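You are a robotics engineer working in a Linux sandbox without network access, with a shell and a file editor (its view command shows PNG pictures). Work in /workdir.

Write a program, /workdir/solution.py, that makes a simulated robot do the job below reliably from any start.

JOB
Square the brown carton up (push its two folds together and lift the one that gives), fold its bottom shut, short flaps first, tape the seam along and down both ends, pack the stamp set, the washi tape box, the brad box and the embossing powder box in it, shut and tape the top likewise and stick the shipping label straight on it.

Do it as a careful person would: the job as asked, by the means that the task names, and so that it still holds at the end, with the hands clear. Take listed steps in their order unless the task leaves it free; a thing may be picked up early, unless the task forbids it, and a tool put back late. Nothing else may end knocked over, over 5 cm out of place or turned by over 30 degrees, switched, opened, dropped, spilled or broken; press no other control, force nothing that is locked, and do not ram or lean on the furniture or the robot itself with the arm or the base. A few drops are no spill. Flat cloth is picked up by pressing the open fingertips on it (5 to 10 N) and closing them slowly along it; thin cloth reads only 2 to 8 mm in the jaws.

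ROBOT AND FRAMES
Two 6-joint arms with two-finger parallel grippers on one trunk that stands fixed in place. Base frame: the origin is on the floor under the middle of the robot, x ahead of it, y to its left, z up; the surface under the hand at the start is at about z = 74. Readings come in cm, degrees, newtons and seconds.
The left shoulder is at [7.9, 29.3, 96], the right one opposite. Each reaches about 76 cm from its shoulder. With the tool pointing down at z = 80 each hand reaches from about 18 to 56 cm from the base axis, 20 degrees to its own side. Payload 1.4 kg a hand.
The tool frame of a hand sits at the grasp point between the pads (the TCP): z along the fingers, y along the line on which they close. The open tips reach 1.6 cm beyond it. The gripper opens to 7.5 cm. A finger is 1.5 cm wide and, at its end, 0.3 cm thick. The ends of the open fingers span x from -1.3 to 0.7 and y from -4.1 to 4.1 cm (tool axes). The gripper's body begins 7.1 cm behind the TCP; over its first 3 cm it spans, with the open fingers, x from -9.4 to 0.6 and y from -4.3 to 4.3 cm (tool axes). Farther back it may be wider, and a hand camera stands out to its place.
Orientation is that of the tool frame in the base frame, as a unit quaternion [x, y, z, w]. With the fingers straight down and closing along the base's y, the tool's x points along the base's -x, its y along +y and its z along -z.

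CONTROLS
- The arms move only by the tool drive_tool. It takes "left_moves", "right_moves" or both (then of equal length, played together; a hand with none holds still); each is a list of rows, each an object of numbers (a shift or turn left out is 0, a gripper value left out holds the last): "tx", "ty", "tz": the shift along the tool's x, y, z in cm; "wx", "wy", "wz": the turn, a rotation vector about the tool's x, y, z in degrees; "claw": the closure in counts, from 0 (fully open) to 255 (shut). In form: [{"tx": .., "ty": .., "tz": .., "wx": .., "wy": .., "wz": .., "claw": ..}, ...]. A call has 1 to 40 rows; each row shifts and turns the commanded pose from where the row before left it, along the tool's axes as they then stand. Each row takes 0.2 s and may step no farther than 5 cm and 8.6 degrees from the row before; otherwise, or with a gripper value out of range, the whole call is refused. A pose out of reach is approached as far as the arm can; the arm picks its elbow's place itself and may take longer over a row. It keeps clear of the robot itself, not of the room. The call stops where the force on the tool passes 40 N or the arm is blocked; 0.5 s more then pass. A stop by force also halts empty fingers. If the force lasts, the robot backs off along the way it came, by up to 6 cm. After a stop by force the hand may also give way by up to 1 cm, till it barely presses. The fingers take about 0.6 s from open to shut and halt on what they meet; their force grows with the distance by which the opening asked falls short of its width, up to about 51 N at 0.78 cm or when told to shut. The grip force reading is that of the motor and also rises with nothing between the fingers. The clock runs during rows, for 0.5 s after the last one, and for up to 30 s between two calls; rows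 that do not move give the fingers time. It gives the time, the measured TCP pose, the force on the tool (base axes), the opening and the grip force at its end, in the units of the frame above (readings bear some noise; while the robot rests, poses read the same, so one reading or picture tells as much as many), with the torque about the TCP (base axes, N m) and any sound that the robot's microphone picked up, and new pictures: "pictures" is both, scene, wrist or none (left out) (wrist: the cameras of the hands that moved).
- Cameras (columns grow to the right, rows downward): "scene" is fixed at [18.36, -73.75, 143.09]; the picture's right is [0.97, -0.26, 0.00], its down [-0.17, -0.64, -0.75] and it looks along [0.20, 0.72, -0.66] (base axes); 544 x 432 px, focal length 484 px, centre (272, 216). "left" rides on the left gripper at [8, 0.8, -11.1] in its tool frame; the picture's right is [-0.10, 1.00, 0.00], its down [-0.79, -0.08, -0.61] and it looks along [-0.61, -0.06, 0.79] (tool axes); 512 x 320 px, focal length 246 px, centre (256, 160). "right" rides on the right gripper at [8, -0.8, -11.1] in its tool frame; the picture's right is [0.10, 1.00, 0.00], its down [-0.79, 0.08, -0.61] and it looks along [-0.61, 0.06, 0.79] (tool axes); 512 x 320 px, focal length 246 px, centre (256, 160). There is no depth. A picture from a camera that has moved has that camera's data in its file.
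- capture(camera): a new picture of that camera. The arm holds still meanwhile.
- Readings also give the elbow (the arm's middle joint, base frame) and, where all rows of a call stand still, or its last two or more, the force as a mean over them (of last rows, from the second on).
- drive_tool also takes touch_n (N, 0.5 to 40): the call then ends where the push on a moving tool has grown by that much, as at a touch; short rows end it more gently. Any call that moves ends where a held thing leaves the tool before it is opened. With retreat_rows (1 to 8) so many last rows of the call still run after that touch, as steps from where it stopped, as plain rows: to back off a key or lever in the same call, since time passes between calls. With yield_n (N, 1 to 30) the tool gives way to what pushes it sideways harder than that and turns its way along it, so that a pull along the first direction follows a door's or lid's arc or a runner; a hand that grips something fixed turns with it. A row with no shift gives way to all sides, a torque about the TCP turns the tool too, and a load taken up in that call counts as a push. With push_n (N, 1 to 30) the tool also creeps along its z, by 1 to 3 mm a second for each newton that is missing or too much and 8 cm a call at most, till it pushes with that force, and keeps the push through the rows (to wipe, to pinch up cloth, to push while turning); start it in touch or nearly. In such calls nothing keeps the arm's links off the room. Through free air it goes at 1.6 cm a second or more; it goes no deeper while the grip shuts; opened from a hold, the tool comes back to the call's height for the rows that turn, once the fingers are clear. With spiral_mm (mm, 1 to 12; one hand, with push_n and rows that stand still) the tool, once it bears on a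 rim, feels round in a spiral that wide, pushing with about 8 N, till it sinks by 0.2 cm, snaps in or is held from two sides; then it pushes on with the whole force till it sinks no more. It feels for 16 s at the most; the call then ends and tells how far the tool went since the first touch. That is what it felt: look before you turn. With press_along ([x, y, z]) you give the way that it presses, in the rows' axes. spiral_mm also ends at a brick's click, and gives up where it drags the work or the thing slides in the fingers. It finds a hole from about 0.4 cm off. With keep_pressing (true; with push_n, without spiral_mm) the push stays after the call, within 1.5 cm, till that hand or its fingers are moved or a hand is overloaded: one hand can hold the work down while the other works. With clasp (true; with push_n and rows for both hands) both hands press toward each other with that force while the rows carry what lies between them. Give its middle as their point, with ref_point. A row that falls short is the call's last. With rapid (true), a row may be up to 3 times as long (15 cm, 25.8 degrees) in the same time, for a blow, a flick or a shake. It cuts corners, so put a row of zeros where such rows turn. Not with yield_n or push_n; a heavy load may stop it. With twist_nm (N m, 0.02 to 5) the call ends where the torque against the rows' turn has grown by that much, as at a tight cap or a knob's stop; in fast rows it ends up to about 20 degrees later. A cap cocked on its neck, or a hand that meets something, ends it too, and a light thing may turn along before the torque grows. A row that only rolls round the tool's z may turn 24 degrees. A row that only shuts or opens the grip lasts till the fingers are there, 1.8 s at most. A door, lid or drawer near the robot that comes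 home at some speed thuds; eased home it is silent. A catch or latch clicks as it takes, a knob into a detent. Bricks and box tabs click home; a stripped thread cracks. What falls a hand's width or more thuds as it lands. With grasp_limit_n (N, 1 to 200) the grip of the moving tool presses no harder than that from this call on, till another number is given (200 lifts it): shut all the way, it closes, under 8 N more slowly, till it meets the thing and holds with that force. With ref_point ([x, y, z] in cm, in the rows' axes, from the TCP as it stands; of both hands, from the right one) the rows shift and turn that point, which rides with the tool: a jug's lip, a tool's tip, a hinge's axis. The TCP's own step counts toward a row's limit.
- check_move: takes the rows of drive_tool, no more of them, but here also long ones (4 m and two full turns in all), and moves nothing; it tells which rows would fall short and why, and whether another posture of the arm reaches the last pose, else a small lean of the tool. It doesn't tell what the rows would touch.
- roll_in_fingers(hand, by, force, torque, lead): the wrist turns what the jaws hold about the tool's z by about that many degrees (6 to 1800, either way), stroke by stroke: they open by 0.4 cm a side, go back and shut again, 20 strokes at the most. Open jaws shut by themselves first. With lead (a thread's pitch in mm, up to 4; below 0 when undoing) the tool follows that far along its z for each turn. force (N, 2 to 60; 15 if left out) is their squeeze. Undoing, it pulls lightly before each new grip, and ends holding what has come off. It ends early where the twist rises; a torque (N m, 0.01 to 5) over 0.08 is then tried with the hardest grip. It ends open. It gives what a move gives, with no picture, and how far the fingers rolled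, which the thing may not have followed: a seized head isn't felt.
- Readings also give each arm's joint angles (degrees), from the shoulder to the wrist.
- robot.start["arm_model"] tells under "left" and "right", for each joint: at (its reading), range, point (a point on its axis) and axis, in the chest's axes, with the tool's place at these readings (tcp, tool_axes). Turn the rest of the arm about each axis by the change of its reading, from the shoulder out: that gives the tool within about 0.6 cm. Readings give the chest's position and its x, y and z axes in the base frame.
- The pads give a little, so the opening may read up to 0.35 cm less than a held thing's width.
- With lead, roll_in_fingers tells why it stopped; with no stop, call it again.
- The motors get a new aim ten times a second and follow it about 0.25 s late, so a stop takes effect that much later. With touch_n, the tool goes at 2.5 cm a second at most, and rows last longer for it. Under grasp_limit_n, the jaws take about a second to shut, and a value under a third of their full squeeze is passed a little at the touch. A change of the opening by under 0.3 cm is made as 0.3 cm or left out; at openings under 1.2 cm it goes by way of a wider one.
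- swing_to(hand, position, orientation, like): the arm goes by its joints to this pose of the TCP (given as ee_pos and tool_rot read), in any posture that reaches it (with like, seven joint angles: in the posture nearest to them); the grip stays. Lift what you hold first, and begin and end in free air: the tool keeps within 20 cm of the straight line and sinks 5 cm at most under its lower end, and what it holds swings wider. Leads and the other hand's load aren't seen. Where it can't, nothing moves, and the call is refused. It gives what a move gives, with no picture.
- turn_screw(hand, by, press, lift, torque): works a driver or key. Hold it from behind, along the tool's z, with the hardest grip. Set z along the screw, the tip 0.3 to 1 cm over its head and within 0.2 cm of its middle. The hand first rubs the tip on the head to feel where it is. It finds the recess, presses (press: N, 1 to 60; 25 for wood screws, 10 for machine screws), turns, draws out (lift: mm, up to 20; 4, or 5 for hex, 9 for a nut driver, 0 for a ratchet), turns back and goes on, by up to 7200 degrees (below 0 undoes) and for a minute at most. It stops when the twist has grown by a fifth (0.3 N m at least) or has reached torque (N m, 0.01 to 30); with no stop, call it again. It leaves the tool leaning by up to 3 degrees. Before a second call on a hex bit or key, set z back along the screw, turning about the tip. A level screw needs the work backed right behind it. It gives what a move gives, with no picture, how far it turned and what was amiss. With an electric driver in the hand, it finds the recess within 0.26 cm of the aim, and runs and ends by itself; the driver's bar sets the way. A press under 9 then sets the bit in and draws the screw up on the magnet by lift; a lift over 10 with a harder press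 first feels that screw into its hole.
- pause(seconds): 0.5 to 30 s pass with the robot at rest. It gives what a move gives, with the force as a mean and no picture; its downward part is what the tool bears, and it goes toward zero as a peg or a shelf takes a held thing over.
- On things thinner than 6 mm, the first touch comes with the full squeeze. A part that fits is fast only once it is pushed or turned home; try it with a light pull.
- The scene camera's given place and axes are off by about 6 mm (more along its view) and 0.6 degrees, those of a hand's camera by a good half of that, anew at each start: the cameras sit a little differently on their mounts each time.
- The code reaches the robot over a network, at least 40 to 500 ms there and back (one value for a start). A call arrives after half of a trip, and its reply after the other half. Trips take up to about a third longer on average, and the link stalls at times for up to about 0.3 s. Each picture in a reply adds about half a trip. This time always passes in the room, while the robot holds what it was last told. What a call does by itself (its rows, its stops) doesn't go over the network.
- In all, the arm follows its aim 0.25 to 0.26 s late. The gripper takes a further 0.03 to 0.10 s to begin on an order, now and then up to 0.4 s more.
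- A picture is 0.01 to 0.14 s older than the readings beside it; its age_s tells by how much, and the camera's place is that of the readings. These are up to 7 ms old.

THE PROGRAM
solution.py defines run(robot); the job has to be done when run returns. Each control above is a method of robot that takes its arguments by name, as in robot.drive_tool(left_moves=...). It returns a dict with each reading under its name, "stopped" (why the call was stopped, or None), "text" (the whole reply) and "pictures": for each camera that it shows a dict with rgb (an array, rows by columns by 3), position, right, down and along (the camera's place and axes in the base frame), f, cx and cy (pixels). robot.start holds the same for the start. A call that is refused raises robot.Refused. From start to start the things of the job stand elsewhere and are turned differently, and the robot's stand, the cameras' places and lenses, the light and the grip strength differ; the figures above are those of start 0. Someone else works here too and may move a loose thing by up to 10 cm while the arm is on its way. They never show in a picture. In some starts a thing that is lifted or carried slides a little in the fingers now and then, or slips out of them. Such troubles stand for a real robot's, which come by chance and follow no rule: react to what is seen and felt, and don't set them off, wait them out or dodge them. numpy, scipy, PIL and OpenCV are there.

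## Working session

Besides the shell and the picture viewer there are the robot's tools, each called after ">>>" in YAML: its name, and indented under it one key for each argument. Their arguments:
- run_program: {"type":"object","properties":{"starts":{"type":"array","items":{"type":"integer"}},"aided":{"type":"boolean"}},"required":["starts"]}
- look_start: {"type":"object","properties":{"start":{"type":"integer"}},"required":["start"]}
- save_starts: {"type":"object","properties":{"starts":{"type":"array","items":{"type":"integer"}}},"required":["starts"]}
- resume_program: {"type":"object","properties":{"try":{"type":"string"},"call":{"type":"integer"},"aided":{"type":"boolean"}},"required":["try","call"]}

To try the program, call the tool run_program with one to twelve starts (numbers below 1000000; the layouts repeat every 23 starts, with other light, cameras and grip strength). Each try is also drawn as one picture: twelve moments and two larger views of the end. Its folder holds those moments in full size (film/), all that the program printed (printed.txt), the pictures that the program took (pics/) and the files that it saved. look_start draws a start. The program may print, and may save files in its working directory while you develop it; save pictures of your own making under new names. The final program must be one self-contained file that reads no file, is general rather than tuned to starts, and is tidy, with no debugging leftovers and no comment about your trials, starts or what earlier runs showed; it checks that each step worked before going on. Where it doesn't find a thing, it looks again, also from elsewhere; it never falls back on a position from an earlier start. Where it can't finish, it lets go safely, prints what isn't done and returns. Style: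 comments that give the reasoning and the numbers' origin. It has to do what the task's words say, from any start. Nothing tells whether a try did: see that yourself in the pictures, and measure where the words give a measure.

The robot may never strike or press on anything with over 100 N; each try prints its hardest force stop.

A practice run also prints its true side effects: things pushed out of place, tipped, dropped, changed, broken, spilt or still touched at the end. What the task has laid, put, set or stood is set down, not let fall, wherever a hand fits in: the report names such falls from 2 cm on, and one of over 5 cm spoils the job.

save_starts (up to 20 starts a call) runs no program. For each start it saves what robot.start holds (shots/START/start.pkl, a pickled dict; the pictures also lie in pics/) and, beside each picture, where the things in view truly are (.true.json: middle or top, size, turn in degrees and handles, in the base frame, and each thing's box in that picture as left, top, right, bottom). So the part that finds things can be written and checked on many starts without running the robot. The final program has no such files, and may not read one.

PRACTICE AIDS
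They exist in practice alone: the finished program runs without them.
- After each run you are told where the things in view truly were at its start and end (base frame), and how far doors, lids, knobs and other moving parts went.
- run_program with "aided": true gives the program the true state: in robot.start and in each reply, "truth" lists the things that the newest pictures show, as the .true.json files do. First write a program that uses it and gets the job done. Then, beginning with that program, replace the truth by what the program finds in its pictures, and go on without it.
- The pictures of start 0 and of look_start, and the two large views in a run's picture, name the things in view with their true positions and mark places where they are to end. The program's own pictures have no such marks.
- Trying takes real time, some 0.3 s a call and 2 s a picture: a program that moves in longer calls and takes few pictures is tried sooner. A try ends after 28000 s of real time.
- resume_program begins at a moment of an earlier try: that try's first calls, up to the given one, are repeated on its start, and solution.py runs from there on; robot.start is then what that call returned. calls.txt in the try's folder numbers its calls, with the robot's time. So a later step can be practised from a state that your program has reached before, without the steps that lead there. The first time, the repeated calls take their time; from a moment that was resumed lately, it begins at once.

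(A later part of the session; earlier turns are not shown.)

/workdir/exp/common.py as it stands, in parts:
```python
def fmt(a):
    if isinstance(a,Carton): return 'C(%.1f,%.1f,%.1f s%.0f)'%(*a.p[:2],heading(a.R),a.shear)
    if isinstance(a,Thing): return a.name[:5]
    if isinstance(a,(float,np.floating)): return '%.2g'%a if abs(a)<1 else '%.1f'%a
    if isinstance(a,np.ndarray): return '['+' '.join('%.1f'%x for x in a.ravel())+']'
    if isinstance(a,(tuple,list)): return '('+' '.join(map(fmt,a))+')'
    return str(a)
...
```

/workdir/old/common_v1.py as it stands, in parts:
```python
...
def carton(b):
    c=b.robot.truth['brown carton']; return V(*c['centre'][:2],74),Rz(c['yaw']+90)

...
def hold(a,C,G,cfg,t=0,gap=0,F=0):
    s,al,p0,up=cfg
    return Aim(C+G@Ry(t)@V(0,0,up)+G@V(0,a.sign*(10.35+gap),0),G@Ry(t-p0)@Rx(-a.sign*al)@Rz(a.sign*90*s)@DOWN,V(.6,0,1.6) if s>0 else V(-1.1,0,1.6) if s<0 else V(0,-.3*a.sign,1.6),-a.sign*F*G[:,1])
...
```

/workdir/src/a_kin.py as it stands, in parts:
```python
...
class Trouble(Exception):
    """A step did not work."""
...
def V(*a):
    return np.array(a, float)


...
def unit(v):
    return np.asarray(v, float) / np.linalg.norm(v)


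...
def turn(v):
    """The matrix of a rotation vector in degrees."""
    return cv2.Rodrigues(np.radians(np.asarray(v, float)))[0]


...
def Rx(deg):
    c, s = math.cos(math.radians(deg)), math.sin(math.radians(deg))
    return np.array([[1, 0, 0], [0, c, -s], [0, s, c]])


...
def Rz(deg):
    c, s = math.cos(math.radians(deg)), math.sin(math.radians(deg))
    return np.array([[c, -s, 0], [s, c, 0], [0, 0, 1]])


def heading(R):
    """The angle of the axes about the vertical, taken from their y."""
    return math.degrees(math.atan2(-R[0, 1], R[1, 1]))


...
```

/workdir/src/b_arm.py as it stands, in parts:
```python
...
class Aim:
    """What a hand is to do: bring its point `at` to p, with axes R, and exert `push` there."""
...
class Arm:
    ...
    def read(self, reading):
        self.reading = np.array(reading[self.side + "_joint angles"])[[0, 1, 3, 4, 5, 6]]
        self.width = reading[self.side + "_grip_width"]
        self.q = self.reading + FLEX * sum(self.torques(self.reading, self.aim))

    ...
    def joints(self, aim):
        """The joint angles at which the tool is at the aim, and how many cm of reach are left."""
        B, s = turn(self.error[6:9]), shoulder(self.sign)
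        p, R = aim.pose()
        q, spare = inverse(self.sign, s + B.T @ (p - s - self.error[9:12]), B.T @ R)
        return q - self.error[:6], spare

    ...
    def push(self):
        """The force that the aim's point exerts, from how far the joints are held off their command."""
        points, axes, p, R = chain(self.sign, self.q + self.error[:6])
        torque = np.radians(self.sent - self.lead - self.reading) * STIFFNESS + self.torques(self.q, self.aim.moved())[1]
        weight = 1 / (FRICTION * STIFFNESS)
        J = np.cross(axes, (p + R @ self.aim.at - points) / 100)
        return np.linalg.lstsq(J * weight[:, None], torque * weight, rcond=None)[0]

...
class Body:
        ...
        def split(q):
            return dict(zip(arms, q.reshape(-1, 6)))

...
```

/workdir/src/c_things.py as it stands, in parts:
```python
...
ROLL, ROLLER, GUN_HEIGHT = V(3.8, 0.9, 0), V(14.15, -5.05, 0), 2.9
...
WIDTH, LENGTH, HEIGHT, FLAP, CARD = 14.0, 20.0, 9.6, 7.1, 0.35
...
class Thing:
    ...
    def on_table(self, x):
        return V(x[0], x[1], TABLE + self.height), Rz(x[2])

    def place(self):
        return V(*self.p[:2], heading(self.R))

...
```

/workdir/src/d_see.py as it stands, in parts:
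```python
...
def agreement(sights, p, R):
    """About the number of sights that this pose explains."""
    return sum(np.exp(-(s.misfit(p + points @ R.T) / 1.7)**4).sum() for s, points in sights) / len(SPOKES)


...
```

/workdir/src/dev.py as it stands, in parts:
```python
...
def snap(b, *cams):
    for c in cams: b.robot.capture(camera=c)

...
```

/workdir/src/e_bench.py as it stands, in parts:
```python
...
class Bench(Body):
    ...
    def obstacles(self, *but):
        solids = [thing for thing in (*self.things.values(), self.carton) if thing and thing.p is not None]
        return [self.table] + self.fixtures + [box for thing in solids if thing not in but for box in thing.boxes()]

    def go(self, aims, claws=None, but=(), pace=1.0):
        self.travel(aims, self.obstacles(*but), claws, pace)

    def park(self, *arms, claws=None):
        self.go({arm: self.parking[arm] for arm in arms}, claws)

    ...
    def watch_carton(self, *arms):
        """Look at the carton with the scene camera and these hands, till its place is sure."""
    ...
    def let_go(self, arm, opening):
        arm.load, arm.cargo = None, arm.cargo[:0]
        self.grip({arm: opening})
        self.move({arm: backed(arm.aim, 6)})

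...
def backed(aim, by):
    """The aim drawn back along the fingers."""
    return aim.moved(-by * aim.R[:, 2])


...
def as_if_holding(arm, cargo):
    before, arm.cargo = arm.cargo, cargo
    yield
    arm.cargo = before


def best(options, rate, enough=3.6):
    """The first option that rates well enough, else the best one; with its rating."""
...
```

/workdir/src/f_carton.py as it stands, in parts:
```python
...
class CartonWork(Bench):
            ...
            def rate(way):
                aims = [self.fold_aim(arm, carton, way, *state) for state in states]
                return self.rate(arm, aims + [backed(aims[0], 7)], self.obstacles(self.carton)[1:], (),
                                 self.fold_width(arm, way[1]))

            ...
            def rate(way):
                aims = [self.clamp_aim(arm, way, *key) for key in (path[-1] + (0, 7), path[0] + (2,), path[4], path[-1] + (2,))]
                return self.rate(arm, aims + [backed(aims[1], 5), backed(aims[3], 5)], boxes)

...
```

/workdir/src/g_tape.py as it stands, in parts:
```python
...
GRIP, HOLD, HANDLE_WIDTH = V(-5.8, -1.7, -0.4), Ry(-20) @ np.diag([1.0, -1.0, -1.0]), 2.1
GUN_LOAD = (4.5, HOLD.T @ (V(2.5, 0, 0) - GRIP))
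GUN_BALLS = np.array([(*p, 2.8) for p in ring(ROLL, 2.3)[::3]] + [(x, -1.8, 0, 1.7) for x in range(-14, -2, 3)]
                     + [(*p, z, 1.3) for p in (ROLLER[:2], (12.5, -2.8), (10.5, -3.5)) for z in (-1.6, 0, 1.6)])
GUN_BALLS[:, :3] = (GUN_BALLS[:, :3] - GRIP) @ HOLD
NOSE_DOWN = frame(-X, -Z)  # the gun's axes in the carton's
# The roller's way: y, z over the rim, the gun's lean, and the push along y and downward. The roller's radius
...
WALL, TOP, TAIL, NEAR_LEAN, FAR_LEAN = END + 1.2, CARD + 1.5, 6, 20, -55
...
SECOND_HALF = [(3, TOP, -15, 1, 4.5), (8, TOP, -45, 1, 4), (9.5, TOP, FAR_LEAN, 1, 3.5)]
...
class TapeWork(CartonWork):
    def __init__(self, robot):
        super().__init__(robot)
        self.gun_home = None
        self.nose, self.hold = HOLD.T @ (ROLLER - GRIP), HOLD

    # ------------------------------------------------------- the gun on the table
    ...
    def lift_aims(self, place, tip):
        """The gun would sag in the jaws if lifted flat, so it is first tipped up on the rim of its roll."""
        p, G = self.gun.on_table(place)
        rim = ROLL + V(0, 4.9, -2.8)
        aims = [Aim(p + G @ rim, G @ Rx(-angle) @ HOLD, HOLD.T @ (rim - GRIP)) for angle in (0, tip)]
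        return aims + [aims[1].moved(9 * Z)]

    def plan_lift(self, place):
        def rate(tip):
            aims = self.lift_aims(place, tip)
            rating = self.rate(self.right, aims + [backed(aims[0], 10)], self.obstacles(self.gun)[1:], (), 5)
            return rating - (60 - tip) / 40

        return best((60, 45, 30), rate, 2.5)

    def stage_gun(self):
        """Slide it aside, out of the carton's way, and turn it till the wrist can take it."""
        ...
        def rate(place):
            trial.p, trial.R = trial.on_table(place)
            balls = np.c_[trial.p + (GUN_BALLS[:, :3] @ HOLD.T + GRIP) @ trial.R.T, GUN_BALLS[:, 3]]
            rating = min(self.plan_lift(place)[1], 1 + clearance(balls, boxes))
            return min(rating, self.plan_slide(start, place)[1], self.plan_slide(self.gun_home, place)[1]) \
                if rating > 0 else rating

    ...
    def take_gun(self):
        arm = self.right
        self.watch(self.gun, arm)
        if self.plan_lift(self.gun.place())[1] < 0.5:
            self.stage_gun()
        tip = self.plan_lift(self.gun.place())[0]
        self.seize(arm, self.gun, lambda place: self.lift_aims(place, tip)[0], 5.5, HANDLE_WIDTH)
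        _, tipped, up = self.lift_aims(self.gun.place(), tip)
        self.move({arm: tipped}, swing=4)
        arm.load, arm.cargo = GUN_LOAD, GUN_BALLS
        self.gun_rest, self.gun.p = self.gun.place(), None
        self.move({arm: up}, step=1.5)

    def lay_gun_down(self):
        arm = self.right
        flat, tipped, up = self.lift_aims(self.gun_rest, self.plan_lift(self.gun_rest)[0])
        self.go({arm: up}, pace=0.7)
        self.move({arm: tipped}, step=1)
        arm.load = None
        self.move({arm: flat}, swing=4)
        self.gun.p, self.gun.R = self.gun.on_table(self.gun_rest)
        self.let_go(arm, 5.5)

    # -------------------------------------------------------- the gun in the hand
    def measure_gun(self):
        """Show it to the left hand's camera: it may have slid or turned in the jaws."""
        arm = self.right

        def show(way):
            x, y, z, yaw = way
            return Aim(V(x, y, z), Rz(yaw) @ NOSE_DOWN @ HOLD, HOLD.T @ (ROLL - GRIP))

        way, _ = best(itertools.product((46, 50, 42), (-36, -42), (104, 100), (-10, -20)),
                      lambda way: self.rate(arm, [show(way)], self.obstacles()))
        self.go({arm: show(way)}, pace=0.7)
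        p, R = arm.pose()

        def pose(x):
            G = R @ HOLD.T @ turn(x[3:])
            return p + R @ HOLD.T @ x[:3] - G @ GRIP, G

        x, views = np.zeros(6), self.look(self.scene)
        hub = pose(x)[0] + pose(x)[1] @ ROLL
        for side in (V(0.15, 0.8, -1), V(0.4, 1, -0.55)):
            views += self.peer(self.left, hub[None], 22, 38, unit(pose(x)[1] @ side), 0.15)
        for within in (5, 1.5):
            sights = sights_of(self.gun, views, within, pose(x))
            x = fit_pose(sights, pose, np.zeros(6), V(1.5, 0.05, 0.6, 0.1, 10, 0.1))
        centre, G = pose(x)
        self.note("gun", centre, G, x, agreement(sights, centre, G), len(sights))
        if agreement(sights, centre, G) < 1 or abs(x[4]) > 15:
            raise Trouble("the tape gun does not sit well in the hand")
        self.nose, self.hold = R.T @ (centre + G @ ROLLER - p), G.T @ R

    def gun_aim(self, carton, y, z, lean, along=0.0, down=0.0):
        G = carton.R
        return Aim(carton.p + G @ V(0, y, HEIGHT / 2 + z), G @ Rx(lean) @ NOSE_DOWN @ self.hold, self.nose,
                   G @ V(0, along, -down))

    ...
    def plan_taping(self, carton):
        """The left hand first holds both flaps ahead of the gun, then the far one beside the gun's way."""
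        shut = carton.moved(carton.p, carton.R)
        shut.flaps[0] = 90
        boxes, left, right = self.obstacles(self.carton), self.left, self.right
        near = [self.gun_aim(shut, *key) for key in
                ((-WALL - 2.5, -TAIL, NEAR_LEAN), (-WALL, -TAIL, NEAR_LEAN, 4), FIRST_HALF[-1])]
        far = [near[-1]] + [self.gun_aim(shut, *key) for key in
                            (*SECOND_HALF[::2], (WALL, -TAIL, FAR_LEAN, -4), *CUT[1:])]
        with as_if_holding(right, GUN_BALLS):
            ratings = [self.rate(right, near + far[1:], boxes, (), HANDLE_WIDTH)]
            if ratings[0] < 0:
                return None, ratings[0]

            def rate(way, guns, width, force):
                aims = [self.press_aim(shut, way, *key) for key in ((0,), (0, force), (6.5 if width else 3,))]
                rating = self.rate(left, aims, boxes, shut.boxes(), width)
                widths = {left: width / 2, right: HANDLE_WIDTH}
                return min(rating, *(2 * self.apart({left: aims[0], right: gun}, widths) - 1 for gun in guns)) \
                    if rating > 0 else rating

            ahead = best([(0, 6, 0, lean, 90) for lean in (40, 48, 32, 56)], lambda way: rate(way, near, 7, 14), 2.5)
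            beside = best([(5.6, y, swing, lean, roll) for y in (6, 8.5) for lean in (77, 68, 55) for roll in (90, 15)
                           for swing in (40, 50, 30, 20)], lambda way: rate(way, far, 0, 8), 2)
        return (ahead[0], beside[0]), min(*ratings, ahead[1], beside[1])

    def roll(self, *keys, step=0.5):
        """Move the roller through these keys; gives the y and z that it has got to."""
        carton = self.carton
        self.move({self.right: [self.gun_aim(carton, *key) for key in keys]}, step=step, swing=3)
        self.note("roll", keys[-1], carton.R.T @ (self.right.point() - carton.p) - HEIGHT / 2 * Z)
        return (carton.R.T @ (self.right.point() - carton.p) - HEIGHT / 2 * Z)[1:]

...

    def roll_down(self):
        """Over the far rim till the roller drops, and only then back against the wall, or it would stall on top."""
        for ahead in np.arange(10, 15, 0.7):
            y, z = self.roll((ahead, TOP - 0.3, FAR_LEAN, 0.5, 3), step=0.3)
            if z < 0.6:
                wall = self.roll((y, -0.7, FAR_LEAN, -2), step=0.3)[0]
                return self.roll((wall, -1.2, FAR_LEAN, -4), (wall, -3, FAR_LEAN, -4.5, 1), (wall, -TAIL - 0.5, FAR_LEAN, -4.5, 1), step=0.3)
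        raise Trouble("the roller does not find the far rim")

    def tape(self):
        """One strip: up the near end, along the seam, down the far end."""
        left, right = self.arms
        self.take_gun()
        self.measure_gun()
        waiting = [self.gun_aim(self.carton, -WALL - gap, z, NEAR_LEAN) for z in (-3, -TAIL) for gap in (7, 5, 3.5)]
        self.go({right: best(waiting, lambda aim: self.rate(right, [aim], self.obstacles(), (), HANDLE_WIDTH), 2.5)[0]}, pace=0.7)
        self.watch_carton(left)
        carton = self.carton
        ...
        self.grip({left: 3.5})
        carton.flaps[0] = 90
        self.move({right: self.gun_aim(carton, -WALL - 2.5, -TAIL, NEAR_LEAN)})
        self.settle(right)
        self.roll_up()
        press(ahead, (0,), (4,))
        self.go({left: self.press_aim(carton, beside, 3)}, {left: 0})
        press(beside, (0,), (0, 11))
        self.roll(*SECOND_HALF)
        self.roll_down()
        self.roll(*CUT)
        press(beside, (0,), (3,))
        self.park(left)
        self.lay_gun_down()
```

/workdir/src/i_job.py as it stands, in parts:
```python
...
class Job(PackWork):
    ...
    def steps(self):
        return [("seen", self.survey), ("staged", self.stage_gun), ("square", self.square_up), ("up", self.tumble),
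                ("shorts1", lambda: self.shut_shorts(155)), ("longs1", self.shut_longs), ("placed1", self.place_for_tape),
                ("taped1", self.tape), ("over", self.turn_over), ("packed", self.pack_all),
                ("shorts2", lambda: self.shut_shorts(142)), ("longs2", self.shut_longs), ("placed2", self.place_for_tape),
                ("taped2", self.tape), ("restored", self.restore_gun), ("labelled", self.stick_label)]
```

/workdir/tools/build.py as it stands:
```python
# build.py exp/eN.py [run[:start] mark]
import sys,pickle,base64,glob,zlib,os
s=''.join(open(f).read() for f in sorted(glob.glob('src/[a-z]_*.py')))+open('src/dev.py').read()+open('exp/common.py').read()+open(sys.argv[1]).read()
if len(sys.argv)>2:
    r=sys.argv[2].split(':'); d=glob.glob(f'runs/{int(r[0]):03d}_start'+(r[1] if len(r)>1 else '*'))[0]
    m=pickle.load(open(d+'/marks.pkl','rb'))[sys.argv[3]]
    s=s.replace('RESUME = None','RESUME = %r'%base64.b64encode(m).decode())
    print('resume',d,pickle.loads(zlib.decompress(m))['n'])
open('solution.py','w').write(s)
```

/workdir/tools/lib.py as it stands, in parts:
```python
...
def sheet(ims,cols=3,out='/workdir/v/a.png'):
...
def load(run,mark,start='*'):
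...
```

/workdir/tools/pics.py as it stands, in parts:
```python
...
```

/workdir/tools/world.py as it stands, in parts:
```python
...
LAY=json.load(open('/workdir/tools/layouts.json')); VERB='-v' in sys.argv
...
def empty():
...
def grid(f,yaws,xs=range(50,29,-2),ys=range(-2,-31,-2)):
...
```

```bash
cd /workdir && python - <<'E'
exec(open('/workdir/tools/lib.py').read())
for run,mark in ((79,'placed2'),(68,'placed1')):
    b=load(run,mark); arm=b.right; b.note=lambda *a:None
    tip,r=b.plan_lift(b.gun.place()); print(b.gun.place(),tip,r)
    up=b.lift_aims(b.gun.place(),tip)[2]
    arm.q=arm.joints(up)[0]; arm.load,arm.cargo=GUN_LOAD,GUN_BALLS; b.gun.p=None; arm.width=2.1
    def show(way):
        x, y, z, yaw = way
        return Aim(V(x, y, z), Rz(yaw) @ NOSE_DOWN @ HOLD, HOLD.T @ (ROLL - GRIP))
    way, r = best(itertools.product((46, 50, 42), (-36, -42), (104, 100), (-10, -20)),lambda way: b.rate(arm, [show(way)], b.obstacles()))
    W=b.way({arm:arm.q},{arm:arm.joints(show(way))[0]},b.obstacles(),{}); print(way,r,len(W))
    qs=[arm.q]+[w[arm] for w in W]
    for a,c in zip(qs,qs[1:]):
        print(np.round(a),[int(np.cross(GUN_LOAD[1],arm.pose(a+(c-a)*k/6)[1].T@(-4.5*Z))[1]) for k in range(7)])
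E
python tools/pics.py 79 3 .9 698-707
```

```text
[ 43.11 -48.54  25.57] 45 2.9046682528185004
(46, -36, 104, -10) 4.0 2
[-35.  -1. 151. -12.  92. 108.] [-26, -25, -23, -22, -20, -19, -17]
[-28.  -6. 129.   5.  95.  85.] [-17, -14, -10, -7, -5, -3, -1]
[ 43.09 -48.37  25.1 ] 45 2.779150403142613
(46, -42, 104, -10) 4.0 2
[-35.  -1. 151. -12.  93. 109.] [-26, -23, -19, -16, -12, -8, -5]
[-19.  -8. 124.   1. 108.  55.] [-5, -4, -3, -2, -2, -1, -1]
```

View /workdir/v/a.png

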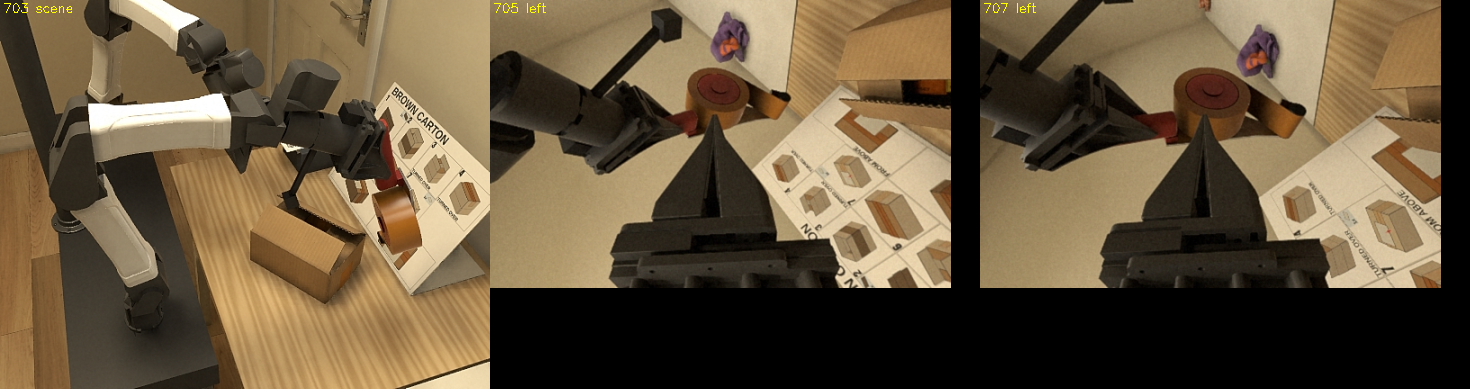

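```bash
cd /workdir && python - <<'E'
exec(open('/workdir/tools/lib.py').read())
a=cv2.imread(sorted(glob.glob('runs/079_start13/pics/*right.png'))[-1])
L=pickle.load(open('runs/072_start13/log.pkl','rb')); e=[e for e in L if e['n']==250][0]
sheet([a,cv2.imdecode(e['pictures']['right']['rgb'],1)[...,::-1]],2)
E
```

```text
(no output)
```

View /workdir/v/a.png

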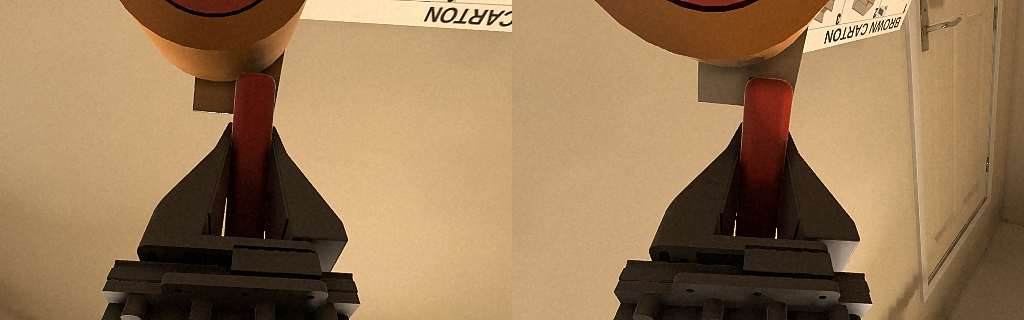

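```bash
cd /workdir && cat > /tmp/t5.py <<'E'
exec(open('/workdir/tools/world.py').read().split("STOP=")[0])
b=empty()
def f(x,y,a):
    best_=0
    for tip in (30,45,60,70,80):
        aims=b.lift_aims(V(x,y,a),tip)
        if b.rate(b.right,aims+[backed(aims[0],10)],[],(),5)>1.5: best_=tip
    return best_/10 if best_ else -1
grid(f,(15,25,35,45,55,65),range(58,31,-4),range(-36,-62,-3))
print({k:(v['dx'],v['dy']) for k,v in LAY.items()})
E
python /tmp/t5.py
```

```text
   yaw 15     yaw 25     yaw 35     yaw 45     yaw 55     yaw 65     y -36 .. -60
58 .........  .......7.  ...7777..  77777....  777......  7........
54 .........  ......777  ..666777.  666677...  6677.....  77.......
50 ........7  ....66677  .66666677  6666677..  666677...  6677.....
46 .......66  ...666666  .44666667  44666667.  4666677..  66677....
42 ......666  ...444666  334446666  344466677  4466677..  466777...
38 .....3446  ..3334466  .33344666  334466677  34466777.  4467777..
34 ....33444  ...334466  ..3344666  .33446677  33466667.  3466667..
{'0': (5, 0), '1': (0, -5), '2': (0, 0), '3': (0, 5), '4': (20, -5), '5': (10, -10), '6': (5, 10), '7': (10, -5), '8': (15, -10), '9': (15, -5), '10': (15, 5), '11': (15, -5), '12': (5, -5), '13': (5, 5), '14': (10, -10), '15': (15, 10), '16': (10, -5), '17': (15, 0), '18': (10, -10), '19': (10, -5), '20': (15, 5), '21': (15, 5), '22': (15, 5)}
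```

```bash
cd /workdir && python - <<'E'
p='src/g_tape.py'; s=open(p).read()
s=s.replace('''GUN_LOAD = (4.5, HOLD.T @ (V(2.5, 0, 0) - GRIP))
''','''GUN_WEIGHT, GUN_MIDDLE = 4.5, V(2.5, 0, 0)
''').replace('''GUN_BALLS[:, :3] = (GUN_BALLS[:, :3] - GRIP) @ HOLD
''','')
s=s.replace('''        self.gun_home = None
        self.nose, self.hold = HOLD.T @ (ROLLER - GRIP), HOLD
''','''        self.gun_home = self.gun_rest = None
        self.grasp, self.hold = GRIP, HOLD  # the tool's place and axes in the gun's frame

    def gun_point(self, point, p, G, push=O):
        """The aim that brings this point of the held gun to p, with the gun's axes G."""
        return Aim(p, G @ self.hold, (point - self.grasp) @ self.hold, push)

    def gun_balls(self):
        return np.c_[(GUN_BALLS[:, :3] - self.grasp) @ self.hold, GUN_BALLS[:, 3]]

    def bear_gun(self):
        self.right.load, self.right.cargo = (GUN_WEIGHT, (GUN_MIDDLE - self.grasp) @ self.hold), self.gun_balls()
''')
s=s.replace("aims = [Aim(p + G @ rim, G @ Rx(-angle) @ HOLD, HOLD.T @ (rim - GRIP)) for angle in (0, tip)]","aims = [self.gun_point(rim, p + G @ rim, G @ Rx(-angle)) for angle in (0, tip)]")
s=s.replace('''            return rating - (60 - tip) / 40

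        return best((60, 45, 30), rate, 2.5)''','''            return rating * min(1, tip / 60)**2

        return best((70, 60, 45), rate, 2.6)''')
s=s.replace("balls = np.c_[trial.p + (GUN_BALLS[:, :3] @ HOLD.T + GRIP) @ trial.R.T, GUN_BALLS[:, 3]]","balls = np.c_[trial.p + GUN_BALLS[:, :3] @ trial.R.T, GUN_BALLS[:, 3]]")
s=s.replace("        arm.load, arm.cargo = GUN_LOAD, GUN_BALLS\n","        self.bear_gun()\n")
s=s.replace('''        self.gun.p, self.gun.R = self.gun.on_table(self.gun_rest)
        self.let_go(arm, 5.5)''','''        self.gun.p, self.gun.R = self.gun.on_table(self.gun_rest)
        self.grasp, self.hold = GRIP, HOLD
        self.let_go(arm, 5.5)''')
s=s.replace("return Aim(V(x, y, z), Rz(yaw) @ NOSE_DOWN @ HOLD, HOLD.T @ (ROLL - GRIP))","return self.gun_point(ROLL, V(x, y, z), Rz(yaw) @ NOSE_DOWN)")
s=s.replace('''        if agreement(sights, centre, G) < 1 or abs(x[4]) > 15:
            raise Trouble("the tape gun does not sit well in the hand")
        self.nose, self.hold = R.T @ (centre + G @ ROLLER - p), G.T @ R
''','''        if agreement(sights, centre, G) < 1:
            raise Trouble("cannot see how the tape gun sits in the hand")
        self.grasp, self.hold = (p - centre) @ G, G.T @ R
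        self.bear_gun()
        if abs(x[4]) > 12:
            raise Trouble("the tape gun has turned in the jaws")
''')
s=s.replace('''        return Aim(carton.p + G @ V(0, y, HEIGHT / 2 + z), G @ Rx(lean) @ NOSE_DOWN @ self.hold, self.nose,
                   G @ V(0, along, -down))''','''        return self.gun_point(ROLLER, carton.p + G @ V(0, y, HEIGHT / 2 + z), G @ Rx(lean) @ NOSE_DOWN, G @ V(0, along, -down))''')
s=s.replace("with as_if_holding(right, GUN_BALLS):","with as_if_holding(right, self.gun_balls()):")
a=s.index("    def roll_down(self):"); b=s.index("    def tape(self):")
s=s[:a]+'''    def roll_down(self):
        """Over the far rim till the roller drops, and only then back against the wall, or it would stall on top."""
        top = self.roll(*SECOND_HALF)[1]
        for ahead in np.arange(10, 15, 0.7):
            y, z = self.roll((ahead, top, FAR_LEAN, 0.5, 3), step=0.3)
            if z < top - 0.9:
                wall = self.roll((y, top - 2.2, FAR_LEAN, -2), step=0.3)[0]
                return self.roll(*[(wall, top - 1.5 - down, FAR_LEAN, -4.3, 1) for down in (1, 3, TAIL)], step=0.3)
        raise Trouble("the roller does not find the far rim")

'''+s[b:]
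s=s.replace("        self.roll(*SECOND_HALF)\n        self.roll_down()","        self.roll_down()")
open(p,'w').write(s)
E
cat > exp/e27.py <<'E'
QUIET=('check','press','clamp','carried','confirm','seize','pair')
def main(b):
    b.grasp,b.hold=GRIP,HOLD
    b.stage_gun()
    steps(b,'labelled')
    b.watch_carton(*b.arms)
E
python tools/build.py exp/e27.py 79 placed2
```

```text
resume runs/079_start13 689
```

>>> resume_program:
  try: "079_start13"
  call: 689
  aided: true

```text
start 13: the program ran to its end; ended at 1516 s after 107 calls; force stops 0; side effects: none; picture: runs/080_start13/film.png
truly, at the start (base frame, cm): brown carton middle [36.8, -6.3, 74.2], turned -91.0 degrees; stamp set middle [31.6, 10.8, 75.5], turned -42.0 degrees; brown carton inside top [32.6, -6.2, 81.3], turned -91.0 degrees; washi tape box middle [28.4, 20.3, 75.9], turned 1.0 degrees; brad box middle [46.5, 8.0, 75.2], turned 86.0 degrees; embossing powder box middle [46.3, 18.0, 75.7], turned 12.0 degrees; shipping label middle [56.2, 17.2, 81.5], turned -87.0 degrees; brown carton left bottom flap middle [28.9, -3.1, 74.8], turned to 0.0 degrees (shut 90.0, open 0.0); brown carton front bottom flap middle [28.4, -6.1, 74.2], turned to 0.0 degrees (shut 90.0, open 0.0); brown carton back bottom flap middle [28.1, -20.1, 75.1], turned to 0.0 degrees (shut 90.0, open 0.0); brown carton left wall middle [36.9, -3.3, 74.8], turned to 2.0 degrees (shut 90.0, open 0.0); brown carton right bottom flap middle [28.4, -23.1, 74.4], turned to -0.0 degrees (shut 90.0, open 0.0); brown carton back wall middle [36.5, -20.3, 75.1], turned to 178.0 degrees (shut 90.0, open 0.0); brown carton right wall middle [36.4, -23.3, 74.4], turned to 2.0 degrees (shut 90.0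, open 0.0); brown carton left top flap middle [44.9, -3.5, 74.8], turned to 0.0 degrees (shut 90.0, open 0.0); brown carton front top flap middle [45.2, -6.5, 74.2], turned to 0.0 degrees (shut 90.0, open 0.0)
truly, at the end (base frame, cm): brown carton middle [49.6, -13.7, 79.0], turned -56.0 degrees; shipping label middle [56.2, 17.2, 81.5], turned -87.0 degrees; brown carton back top flap middle [40.6, -19.6, 83.8], turned to 90.4 degrees (shut 90.0, open 0.0); brown carton right top flap middle [47.3, -23.1, 83.3], turned to 91.6 degrees (shut 90.0, open 0.0); brown carton front top flap middle [46.7, -15.7, 83.8], turned to 90.4 degrees (shut 90.0, open 0.0); brown carton back wall middle [37.6, -21.6, 79.0], turned to 89.5 degrees (shut 90.0, open 0.0); brown carton left top flap middle [39.9, -12.2, 83.1], turned to 94.5 degrees (shut 90.0, open 0.0); label feeder middle [58.8, 17.3, 77.7], turned -87.0 degrees; brown carton right wall middle [49.3, -26.1, 79.0], turned to 90.5 degrees (shut 90.0, open 0.0); brown carton left wall middle [37.9, -9.2, 79.0], turned to 90.5 degrees (shut 90.0, open 0.0); red tape gun middle [42.2, -41.7, 76.9], turned 10.0 degrees; carton leaflet middle [70.8, -12.6, 87.3], turned -89.0 degrees
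truly, parts that move: brown carton left bottom flap turns from 90 (shut) to 0 (open) degrees: 0 at the start, 0 to 0 on the way, 0 at the end; brown carton front bottom flap turns from 90 (shut) to 0 (open) degrees: 0 at the start, 0 to 0 on the way, 0 at the end; brown carton back bottom flap turns from 90 (shut) to 0 (open) degrees: 0 at the start, 0 to 90 on the way, 90 at the end; brown carton left wall turns from 90 (shut) to 0 (open) degrees: 2 at the start, 2 to 90.5 on the way, 90.5 at the end; brown carton right bottom flap turns from 90 (shut) to 0 (open) degrees: -0 at the start, -0 to 89.7 on the way, 89.7 at the end; brown carton back wall turns from 90 (shut) to 0 (open) degrees: 178 at the start, 89.5 to 178 on the way, 89.5 at the end; brown carton right wall turns from 90 (shut) to 0 (open) degrees: 2 at the start, 2 to 90.5 on the way, 90.5 at the end; brown carton left top flap turns from 90 (shut) to 0 (open) degrees: 0 at the start, 0 to 94.6 on the way, 94.5 at the end
#692 stage [42.9 -47.9 26.4] [43.5 -49.4 35.2] 3.1 
#726 gun [46.7 -35.4 108.2] [-0.4 -0.0 -0.5 0.0 1.2 -0.0] 1.9 2 centre off [0.2 -0.1 0.8] handle off [0.3 -0.1 0.9]
#730 watch C(43.8,-17.5,32.6 s90) 0.4 true(43.6,-17.6,79.0,34.0) s90 b:90/90/90/90 t:95/87/52/53
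   >>#740 ['heard: rip']
#740 roll (-11.5 -6 20 4) [0.0 -12.2 -6.2] 
   >>#741 ['heard: snap, rip']
#741 roll (-12.2 -0.5 20 3.5 -1) [-0.1 -12.3 -0.4] 
#742 roll (-12.2 0.2 20 3 -0.5) [-0.2 -12.1 0.4] 
#743 roll (-12.2 0.8 20 3 -0.5) [-0.7 -10.1 1.6] 
   >>#744 ['heard: rip']
#744 roll (-3.5 1.9 5 1 4.5) [-0.4 -3.0 1.8] 
   >>#748 ['heard: snap, rip, rip, rip, rip']
#748 roll (9.5 1.9 -55 1 3.5) [0.0 9.9 1.5] 
#749 roll (10.0 1.5 -55 0.5 3) [0.0 10.1 1.5] 
#750 roll (10.7 1.5 -55 0.5 3) [0.1 11.8 0.1] 
#751 roll (11.8 -0.66 -55 -2) [0.2 12.0 -0.4] 
   >>#752 ['heard: rip, rip, snap, rip']
#752 roll (12.0 -6.0 -55 -4.3 1) [0.1 12.1 -6.0] 
   >>#753 ['heard: snap']
#753 roll (15.5 5 -25) [0.3 15.8 5.1] 
MARK taped2 760 t 1462.6
   real 113 s
MARK restored 783 t 1492.0
   real 16 s
#788 watch C(43.4,-17.8,33.5 s90) 0.33 true(43.6,-17.6,79.0,34.0) s90 b:90/90/90/90 t:94/92/90/90
Traceback (most recent call last):
  File "solution.py", line 2188, in run
    main(b)
    ~~~~^^^
  File "solution.py", line 2233, in main
    steps(b,'labelled')
    ~~~~~^^^^^^^^^^^^^^
  File "solution.py", line 2227, in steps
    t=time.time(); step(); b.done+=1; b.robot.mark(name,b); print('   real %.0f s'%(time.time()-t))
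                   ~~~~^^
  File "solution.py", line 2047, in stick_label
    self.confirm(label, left)
    ~~~~~~~~~~~~^^^^^^^^^^^^^
  File "solution.py", line 1117, in confirm
    raise Trouble("the %s is not where it was" % thing.name)
<run_path>.Trouble: the label is not where it was
```

```bash
cd /workdir && python tools/pics.py 80 3 1; python tools/pics.py 80 3 1 784-797; ls runs/080_start13/film
```

```text
0s 691r 692s 694r 706r 707s 709r 710s 712r 722s 724l 726l 729l 730s 732s 733l 734r 762r 763s 765r 779r 780s 782r 783s 785l 787r 788s 790l 791s 793l
00_1273s.png
01_1306s.png
02_1326s.png
03_1329s.png
04_1356s.png
05_1377s.png
06_1454s.png
07_1489s.png
08_1493s.png
09_1500s.png
10_1515s.png
11_1516s.png
```

View /workdir/v/a.png

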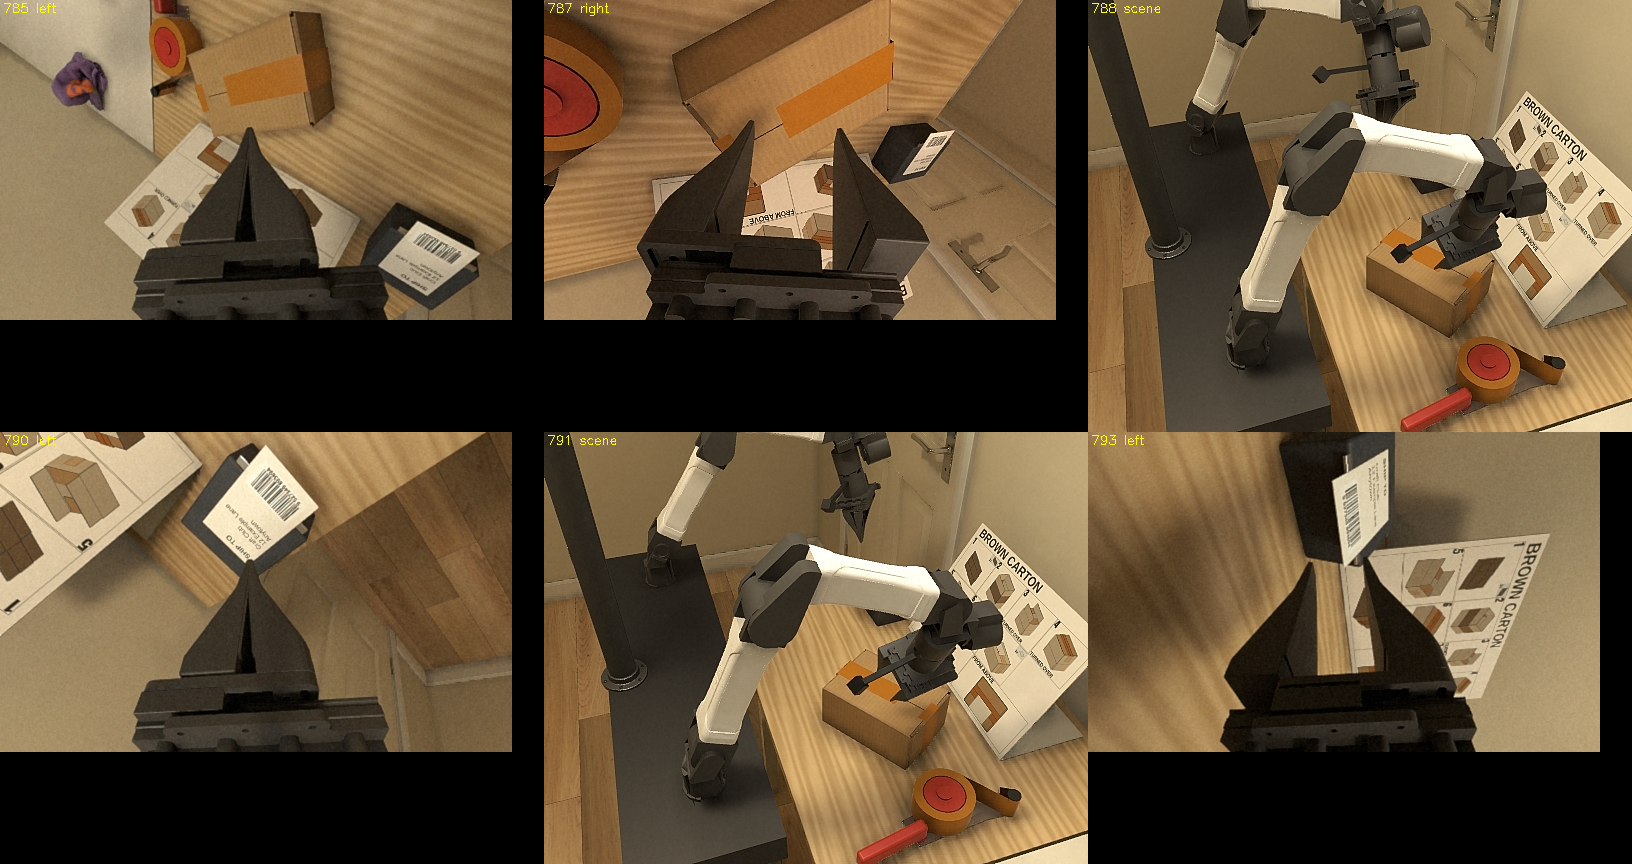

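```bash
cd /workdir && python - <<'E'
exec(open('/workdir/tools/lib.py').read())
L={(e['n'],k):cv2.imdecode(p['rgb'],1)[...,::-1] for e in pickle.load(open('runs/080_start13/log.pkl','rb')) for k,p in e['pictures'].items()}
def cr(k,x0,x1,y0,y1,s=4,g=1.5): return cv2.resize(np.clip(L[k][y0:y1,x0:x1]*g,0,255).astype('u1'),None,fx=s,fy=s,interpolation=cv2.INTER_CUBIC)
sheet([cr((783,'scene'),270,420,210,345),cr((785,'left'),185,345,5,140,g=1.2),cr((763,'scene'),270,420,210,345),cr((782,'right'),0,512,0,320,1.2,1)],2)
E
```

```text
(no output)
```

View /workdir/v/a.png

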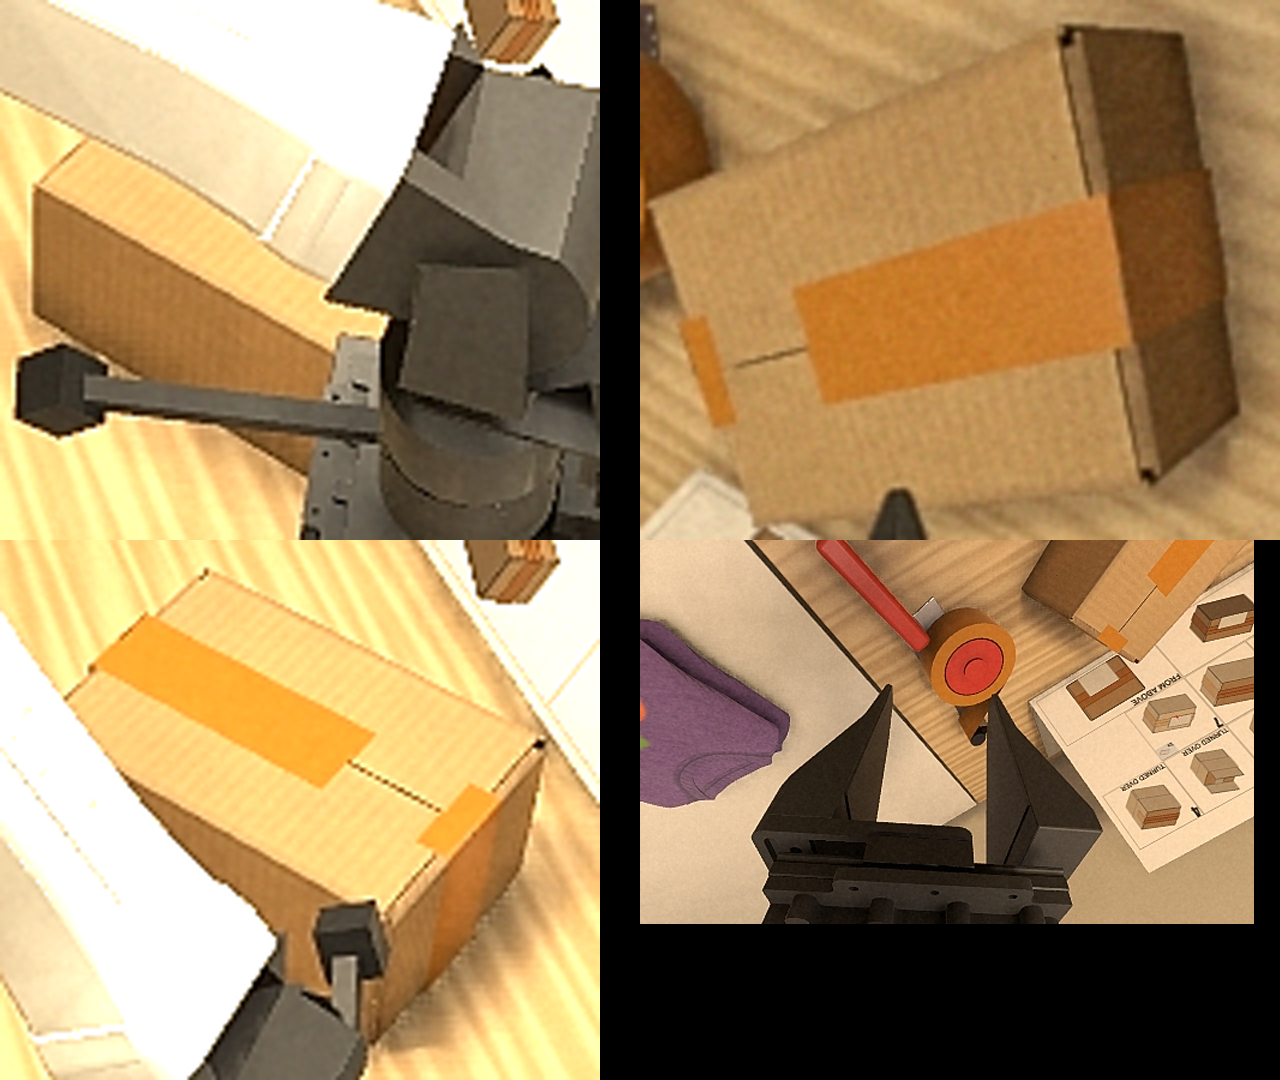

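```bash
cd /workdir && cat > exp/e30.py <<'E'
QUIET=('check','press','clamp','carried','confirm','seize','pair','roll')
def main(b):
    left,right=b.arms; r=b.robot; f=r.r.drive_tool; H=[]
    def drive(**k):
        o=f(**k); r.n+=1; H.append(''.join(w.strip()[0] for l in o['text'].split('\n') if l.startswith('heard') for w in l[6:].split(',')) or '.'); r.last={k:v for k,v in o.items() if k not in('pictures','truth','text')}; return o
    b.take_gun(); b.measure_gun(); b.park(left); c=b.carton; p0=c.p.copy()
    b.go({right:b.gun_aim(c,-8,TOP+3,10)}); r.mark('gun',b)
    r.drive_tool=drive
    try:
      for x,F,lean,step in ((-4,2,10,.5),(4,3,10,.5),(0,4,10,.5),(-4,5,10,.5),(4,4,20,.5),(0,3,-20,.5),(0,6,10,.5),(0,4.5,10,.2)):
        c.p=p0+x*c.R[:,0]; H.clear()
        z=b.roll((-8,TOP+1,lean),(-8,TOP-.5,lean),(-8,TOP-.5,lean,0,F),step=1)[1]; P=[]
        for y in range(-8,9,2):
            b.roll((y,z,lean,.5,F),step=step); P.append(-right.push()[2])
        b.roll((8,z,lean),(8,z+8,lean),step=2); b.roll((-8,z+4,lean),step=3)
        print(x,F,lean,step,'z %.1f'%z,' '.join(H),fmt(V(*P)))
    finally: del r.drive_tool
    c.p=p0; b.lay_gun_down(); snap(b,'scene')
E
python tools/build.py exp/e30.py 80 taped2
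```

```text
resume runs/080_start13 760
```

>>> resume_program:
  try: "080_start13"
  call: 760

```text
start 13: the program ran to its end; ended at 1707 s after 126 calls; force stops 0; side effects: none; picture: runs/081_start13/film.png
truly, at the start (base frame, cm): brown carton middle [36.8, -6.3, 74.2], turned -91.0 degrees; stamp set middle [31.6, 10.8, 75.5], turned -42.0 degrees; brown carton inside top [32.6, -6.2, 81.3], turned -91.0 degrees; washi tape box middle [28.4, 20.3, 75.9], turned 1.0 degrees; brad box middle [46.5, 8.0, 75.2], turned 86.0 degrees; embossing powder box middle [46.3, 18.0, 75.7], turned 12.0 degrees; shipping label middle [56.2, 17.2, 81.5], turned -87.0 degrees; brown carton left bottom flap middle [28.9, -3.1, 74.8], turned to 0.0 degrees (shut 90.0, open 0.0); brown carton front bottom flap middle [28.4, -6.1, 74.2], turned to 0.0 degrees (shut 90.0, open 0.0); brown carton back bottom flap middle [28.1, -20.1, 75.1], turned to 0.0 degrees (shut 90.0, open 0.0); brown carton left wall middle [36.9, -3.3, 74.8], turned to 2.0 degrees (shut 90.0, open 0.0); brown carton right bottom flap middle [28.4, -23.1, 74.4], turned to -0.0 degrees (shut 90.0, open 0.0); brown carton back wall middle [36.5, -20.3, 75.1], turned to 178.0 degrees (shut 90.0, open 0.0); brown carton right wall middle [36.4, -23.3, 74.4], turned to 2.0 degrees (shut 90.0, open 0.0); brown carton left top flap middle [44.9, -3.5, 74.8], turned to 0.0 degrees (shut 90.0, open 0.0); brown carton front top flap middle [45.2, -6.5, 74.2], turned to 0.0 degrees (shut 90.0, open 0.0)
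truly, at the end (base frame, cm): shipping label middle [56.2, 17.2, 81.5], turned -87.0 degrees; red tape gun middle [42.4, -47.9, 76.9], turned 35.0 degrees; folded purple t-shirt middle [34.1, -70.9, 75.0], turned -92.0 degrees; folded purple t-shirt middle [33.7, -71.9, 77.0], turned -92.0 degrees; brown carton right wall middle [49.3, -26.1, 79.0], turned to 90.4 degrees (shut 90.0, open 0.0); brown carton back wall middle [37.6, -21.6, 79.0], turned to 89.6 degrees (shut 90.0, open 0.0); brown carton right top flap middle [47.3, -23.1, 83.4], turned to 89.8 degrees (shut 90.0, open 0.0); brown carton back top flap middle [40.6, -19.6, 83.8], turned to 90.1 degrees (shut 90.0, open 0.0); brown carton front top flap middle [46.6, -15.7, 83.8], turned to 90.1 degrees (shut 90.0, open 0.0); label feeder middle [58.8, 17.3, 77.7], turned -87.0 degrees; purple t-shirt middle [71.4, -81.9, 77.2], its own corners (two of the hem, then the upper outer ends) [[62.4, -84.4, 74.4], [70.8, -85.6, 74.1], [78.8, -89.0, 74.3], [67.7, -73.2, 74.8]], the middle of its top edge [79.3, -77.5, 75.0], 22% lying open
truly, parts that move: brown carton left bottom flap turns from 90 (shut) to 0 (open) degrees: 0 at the start, 0 to 0 on the way, 0 at the end; brown carton front bottom flap turns from 90 (shut) to 0 (open) degrees: 0 at the start, 0 to 0 on the way, 0 at the end; brown carton back bottom flap turns from 90 (shut) to 0 (open) degrees: 0 at the start, 0 to 0 on the way, 0 at the end; brown carton left wall turns from 90 (shut) to 0 (open) degrees: 2 at the start, 2 to 90.5 on the way, 90.5 at the end; brown carton right bottom flap turns from 90 (shut) to 0 (open) degrees: -0 at the start, -0 to -0 on the way, -0 at the end; brown carton back wall turns from 90 (shut) to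 0 (open) degrees: 178 at the start, 89.5 to 178 on the way, 89.6 at the end; brown carton right wall turns from 90 (shut) to 0 (open) degrees: 2 at the start, 2 to 90.5 on the way, 90.4 at the end; brown carton left top flap turns from 90 (shut) to 0 (open) degrees: 0 at the start, 0 to 94.6 on the way, 94.4 at the end
#782 gun [47.4 -35.8 108.1] [-0.3 -0.0 -0.9 0.0 5.8 0.0] 2.4 3 centre off [30.8 13.2 5.5] handle off [39.6 22.8 10.6]
MARK gun 784 t 1506.5
-4 2 10 0.5 z 1.8 . . . . . . . . . . . . [3.8 4.0 3.3 3.6 3.2 3.7 4.4 4.9 3.5]
4 3 10 0.5 z 1.8 . . . . . . . . . . . . [4.4 4.0 5.0 5.6 5.0 4.6 4.8 5.4 5.3]
0 4 10 0.5 z 1.8 r . r r r r r r r r s . [5.2 5.3 5.7 5.5 6.2 5.9 6.1 7.2 5.6]
-4 5 10 0.5 z 1.9 . . . . . . . . . . . . [6.0 6.8 6.8 6.6 7.0 6.3 6.7 7.8 8.0]
4 4 20 0.5 z 1.8 . . . . . . . . . . . . [5.0 4.8 5.0 5.5 5.2 5.4 5.2 5.4 5.0]
0 3 -20 0.5 z 1.6 r . r . . . s . . . . . [2.7 3.7 4.5 3.9 4.2 3.4 3.1 2.8 2.6]
0 6 10 0.5 z 1.9 r . r r r r r r r r s . [6.1 7.2 7.2 7.2 7.3 7.1 6.9 8.1 7.7]
0 4.5 10 0.2 z 1.9 r . r r r r r rr . rr s . [4.8 5.7 5.8 5.4 6.6 6.9 8.1 6.9 7.4]
```

```bash
cd /workdir && cat > exp/e31.py <<'E'
QUIET=('check','press','clamp','carried','confirm','seize','pair','roll')
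def main(b):
    left,right=b.arms; r=b.robot; f=r.r.drive_tool; H=[]
    def drive(**k):
        o=f(**k); r.n+=1; H.append(''.join(w.strip()[0] for l in o['text'].split('\n') if l.startswith('heard') for w in l[6:].split(',')) or '.'); r.last={k:v for k,v in o.items() if k not in('pictures','truth','text')}; return o
    c=b.carton; c.p[:2]=43.6,-17.6; c.R=Rz(34-heading(c.R))@c.R; p0=c.p.copy(); h0=b.hold.copy(); g0=b.grasp.copy()
    r.drive_tool=drive
    try:
      for x,F,lean,w in [(x,6,10,O) for x in (-2.5,-1.8,-1.1,1.1,1.8,2.5)]+[(0,6,10,V(*w)) for w in ((10,0,0),(-10,0,0),(0,10,0),(0,-10,0))]+[(0,F,10,O) for F in (1.5,2.5)]+[(0,6,-55,O)]:
        c.p=p0+x*c.R[:,0]; H.clear(); T=turn(w); b.hold=T@h0; b.grasp=ROLLER+T@(g0-ROLLER); y0=-6 if lean>0 else 0
        z=b.roll((y0,TOP+2,lean),(y0,TOP-.5,lean),(y0,TOP-.5,lean,0,F),step=1)[1]; P=[]
        for y in range(y0,y0+9,2):
            b.roll((y,z,lean,.5,F),step=step if 0 else .5); P.append(-right.push()[2])
        snap(b,'scene'); t=r.truth['red tape gun']; G=right.pose()[1]@h0.T; tr=c.R.T@(V(*t['centre'])+G@ROLLER-p0)
        hx=unit(V(*t['centre'])-V(*t['handles'][0])); 
        b.roll((y,z,lean),(y,z+8,lean),step=2); b.roll((-6,z+4,10),step=3)
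        print(x,F,lean,fmt(w),'z %.1f'%z,' '.join(H),fmt(V(*P)),'true roller',fmt(tr),'%.1f'%(hx@G[:,2]*57))
    finally: del r.drive_tool
E
python tools/build.py exp/e31.py 81 gun
```

```text
resume runs/081_start13 784
```

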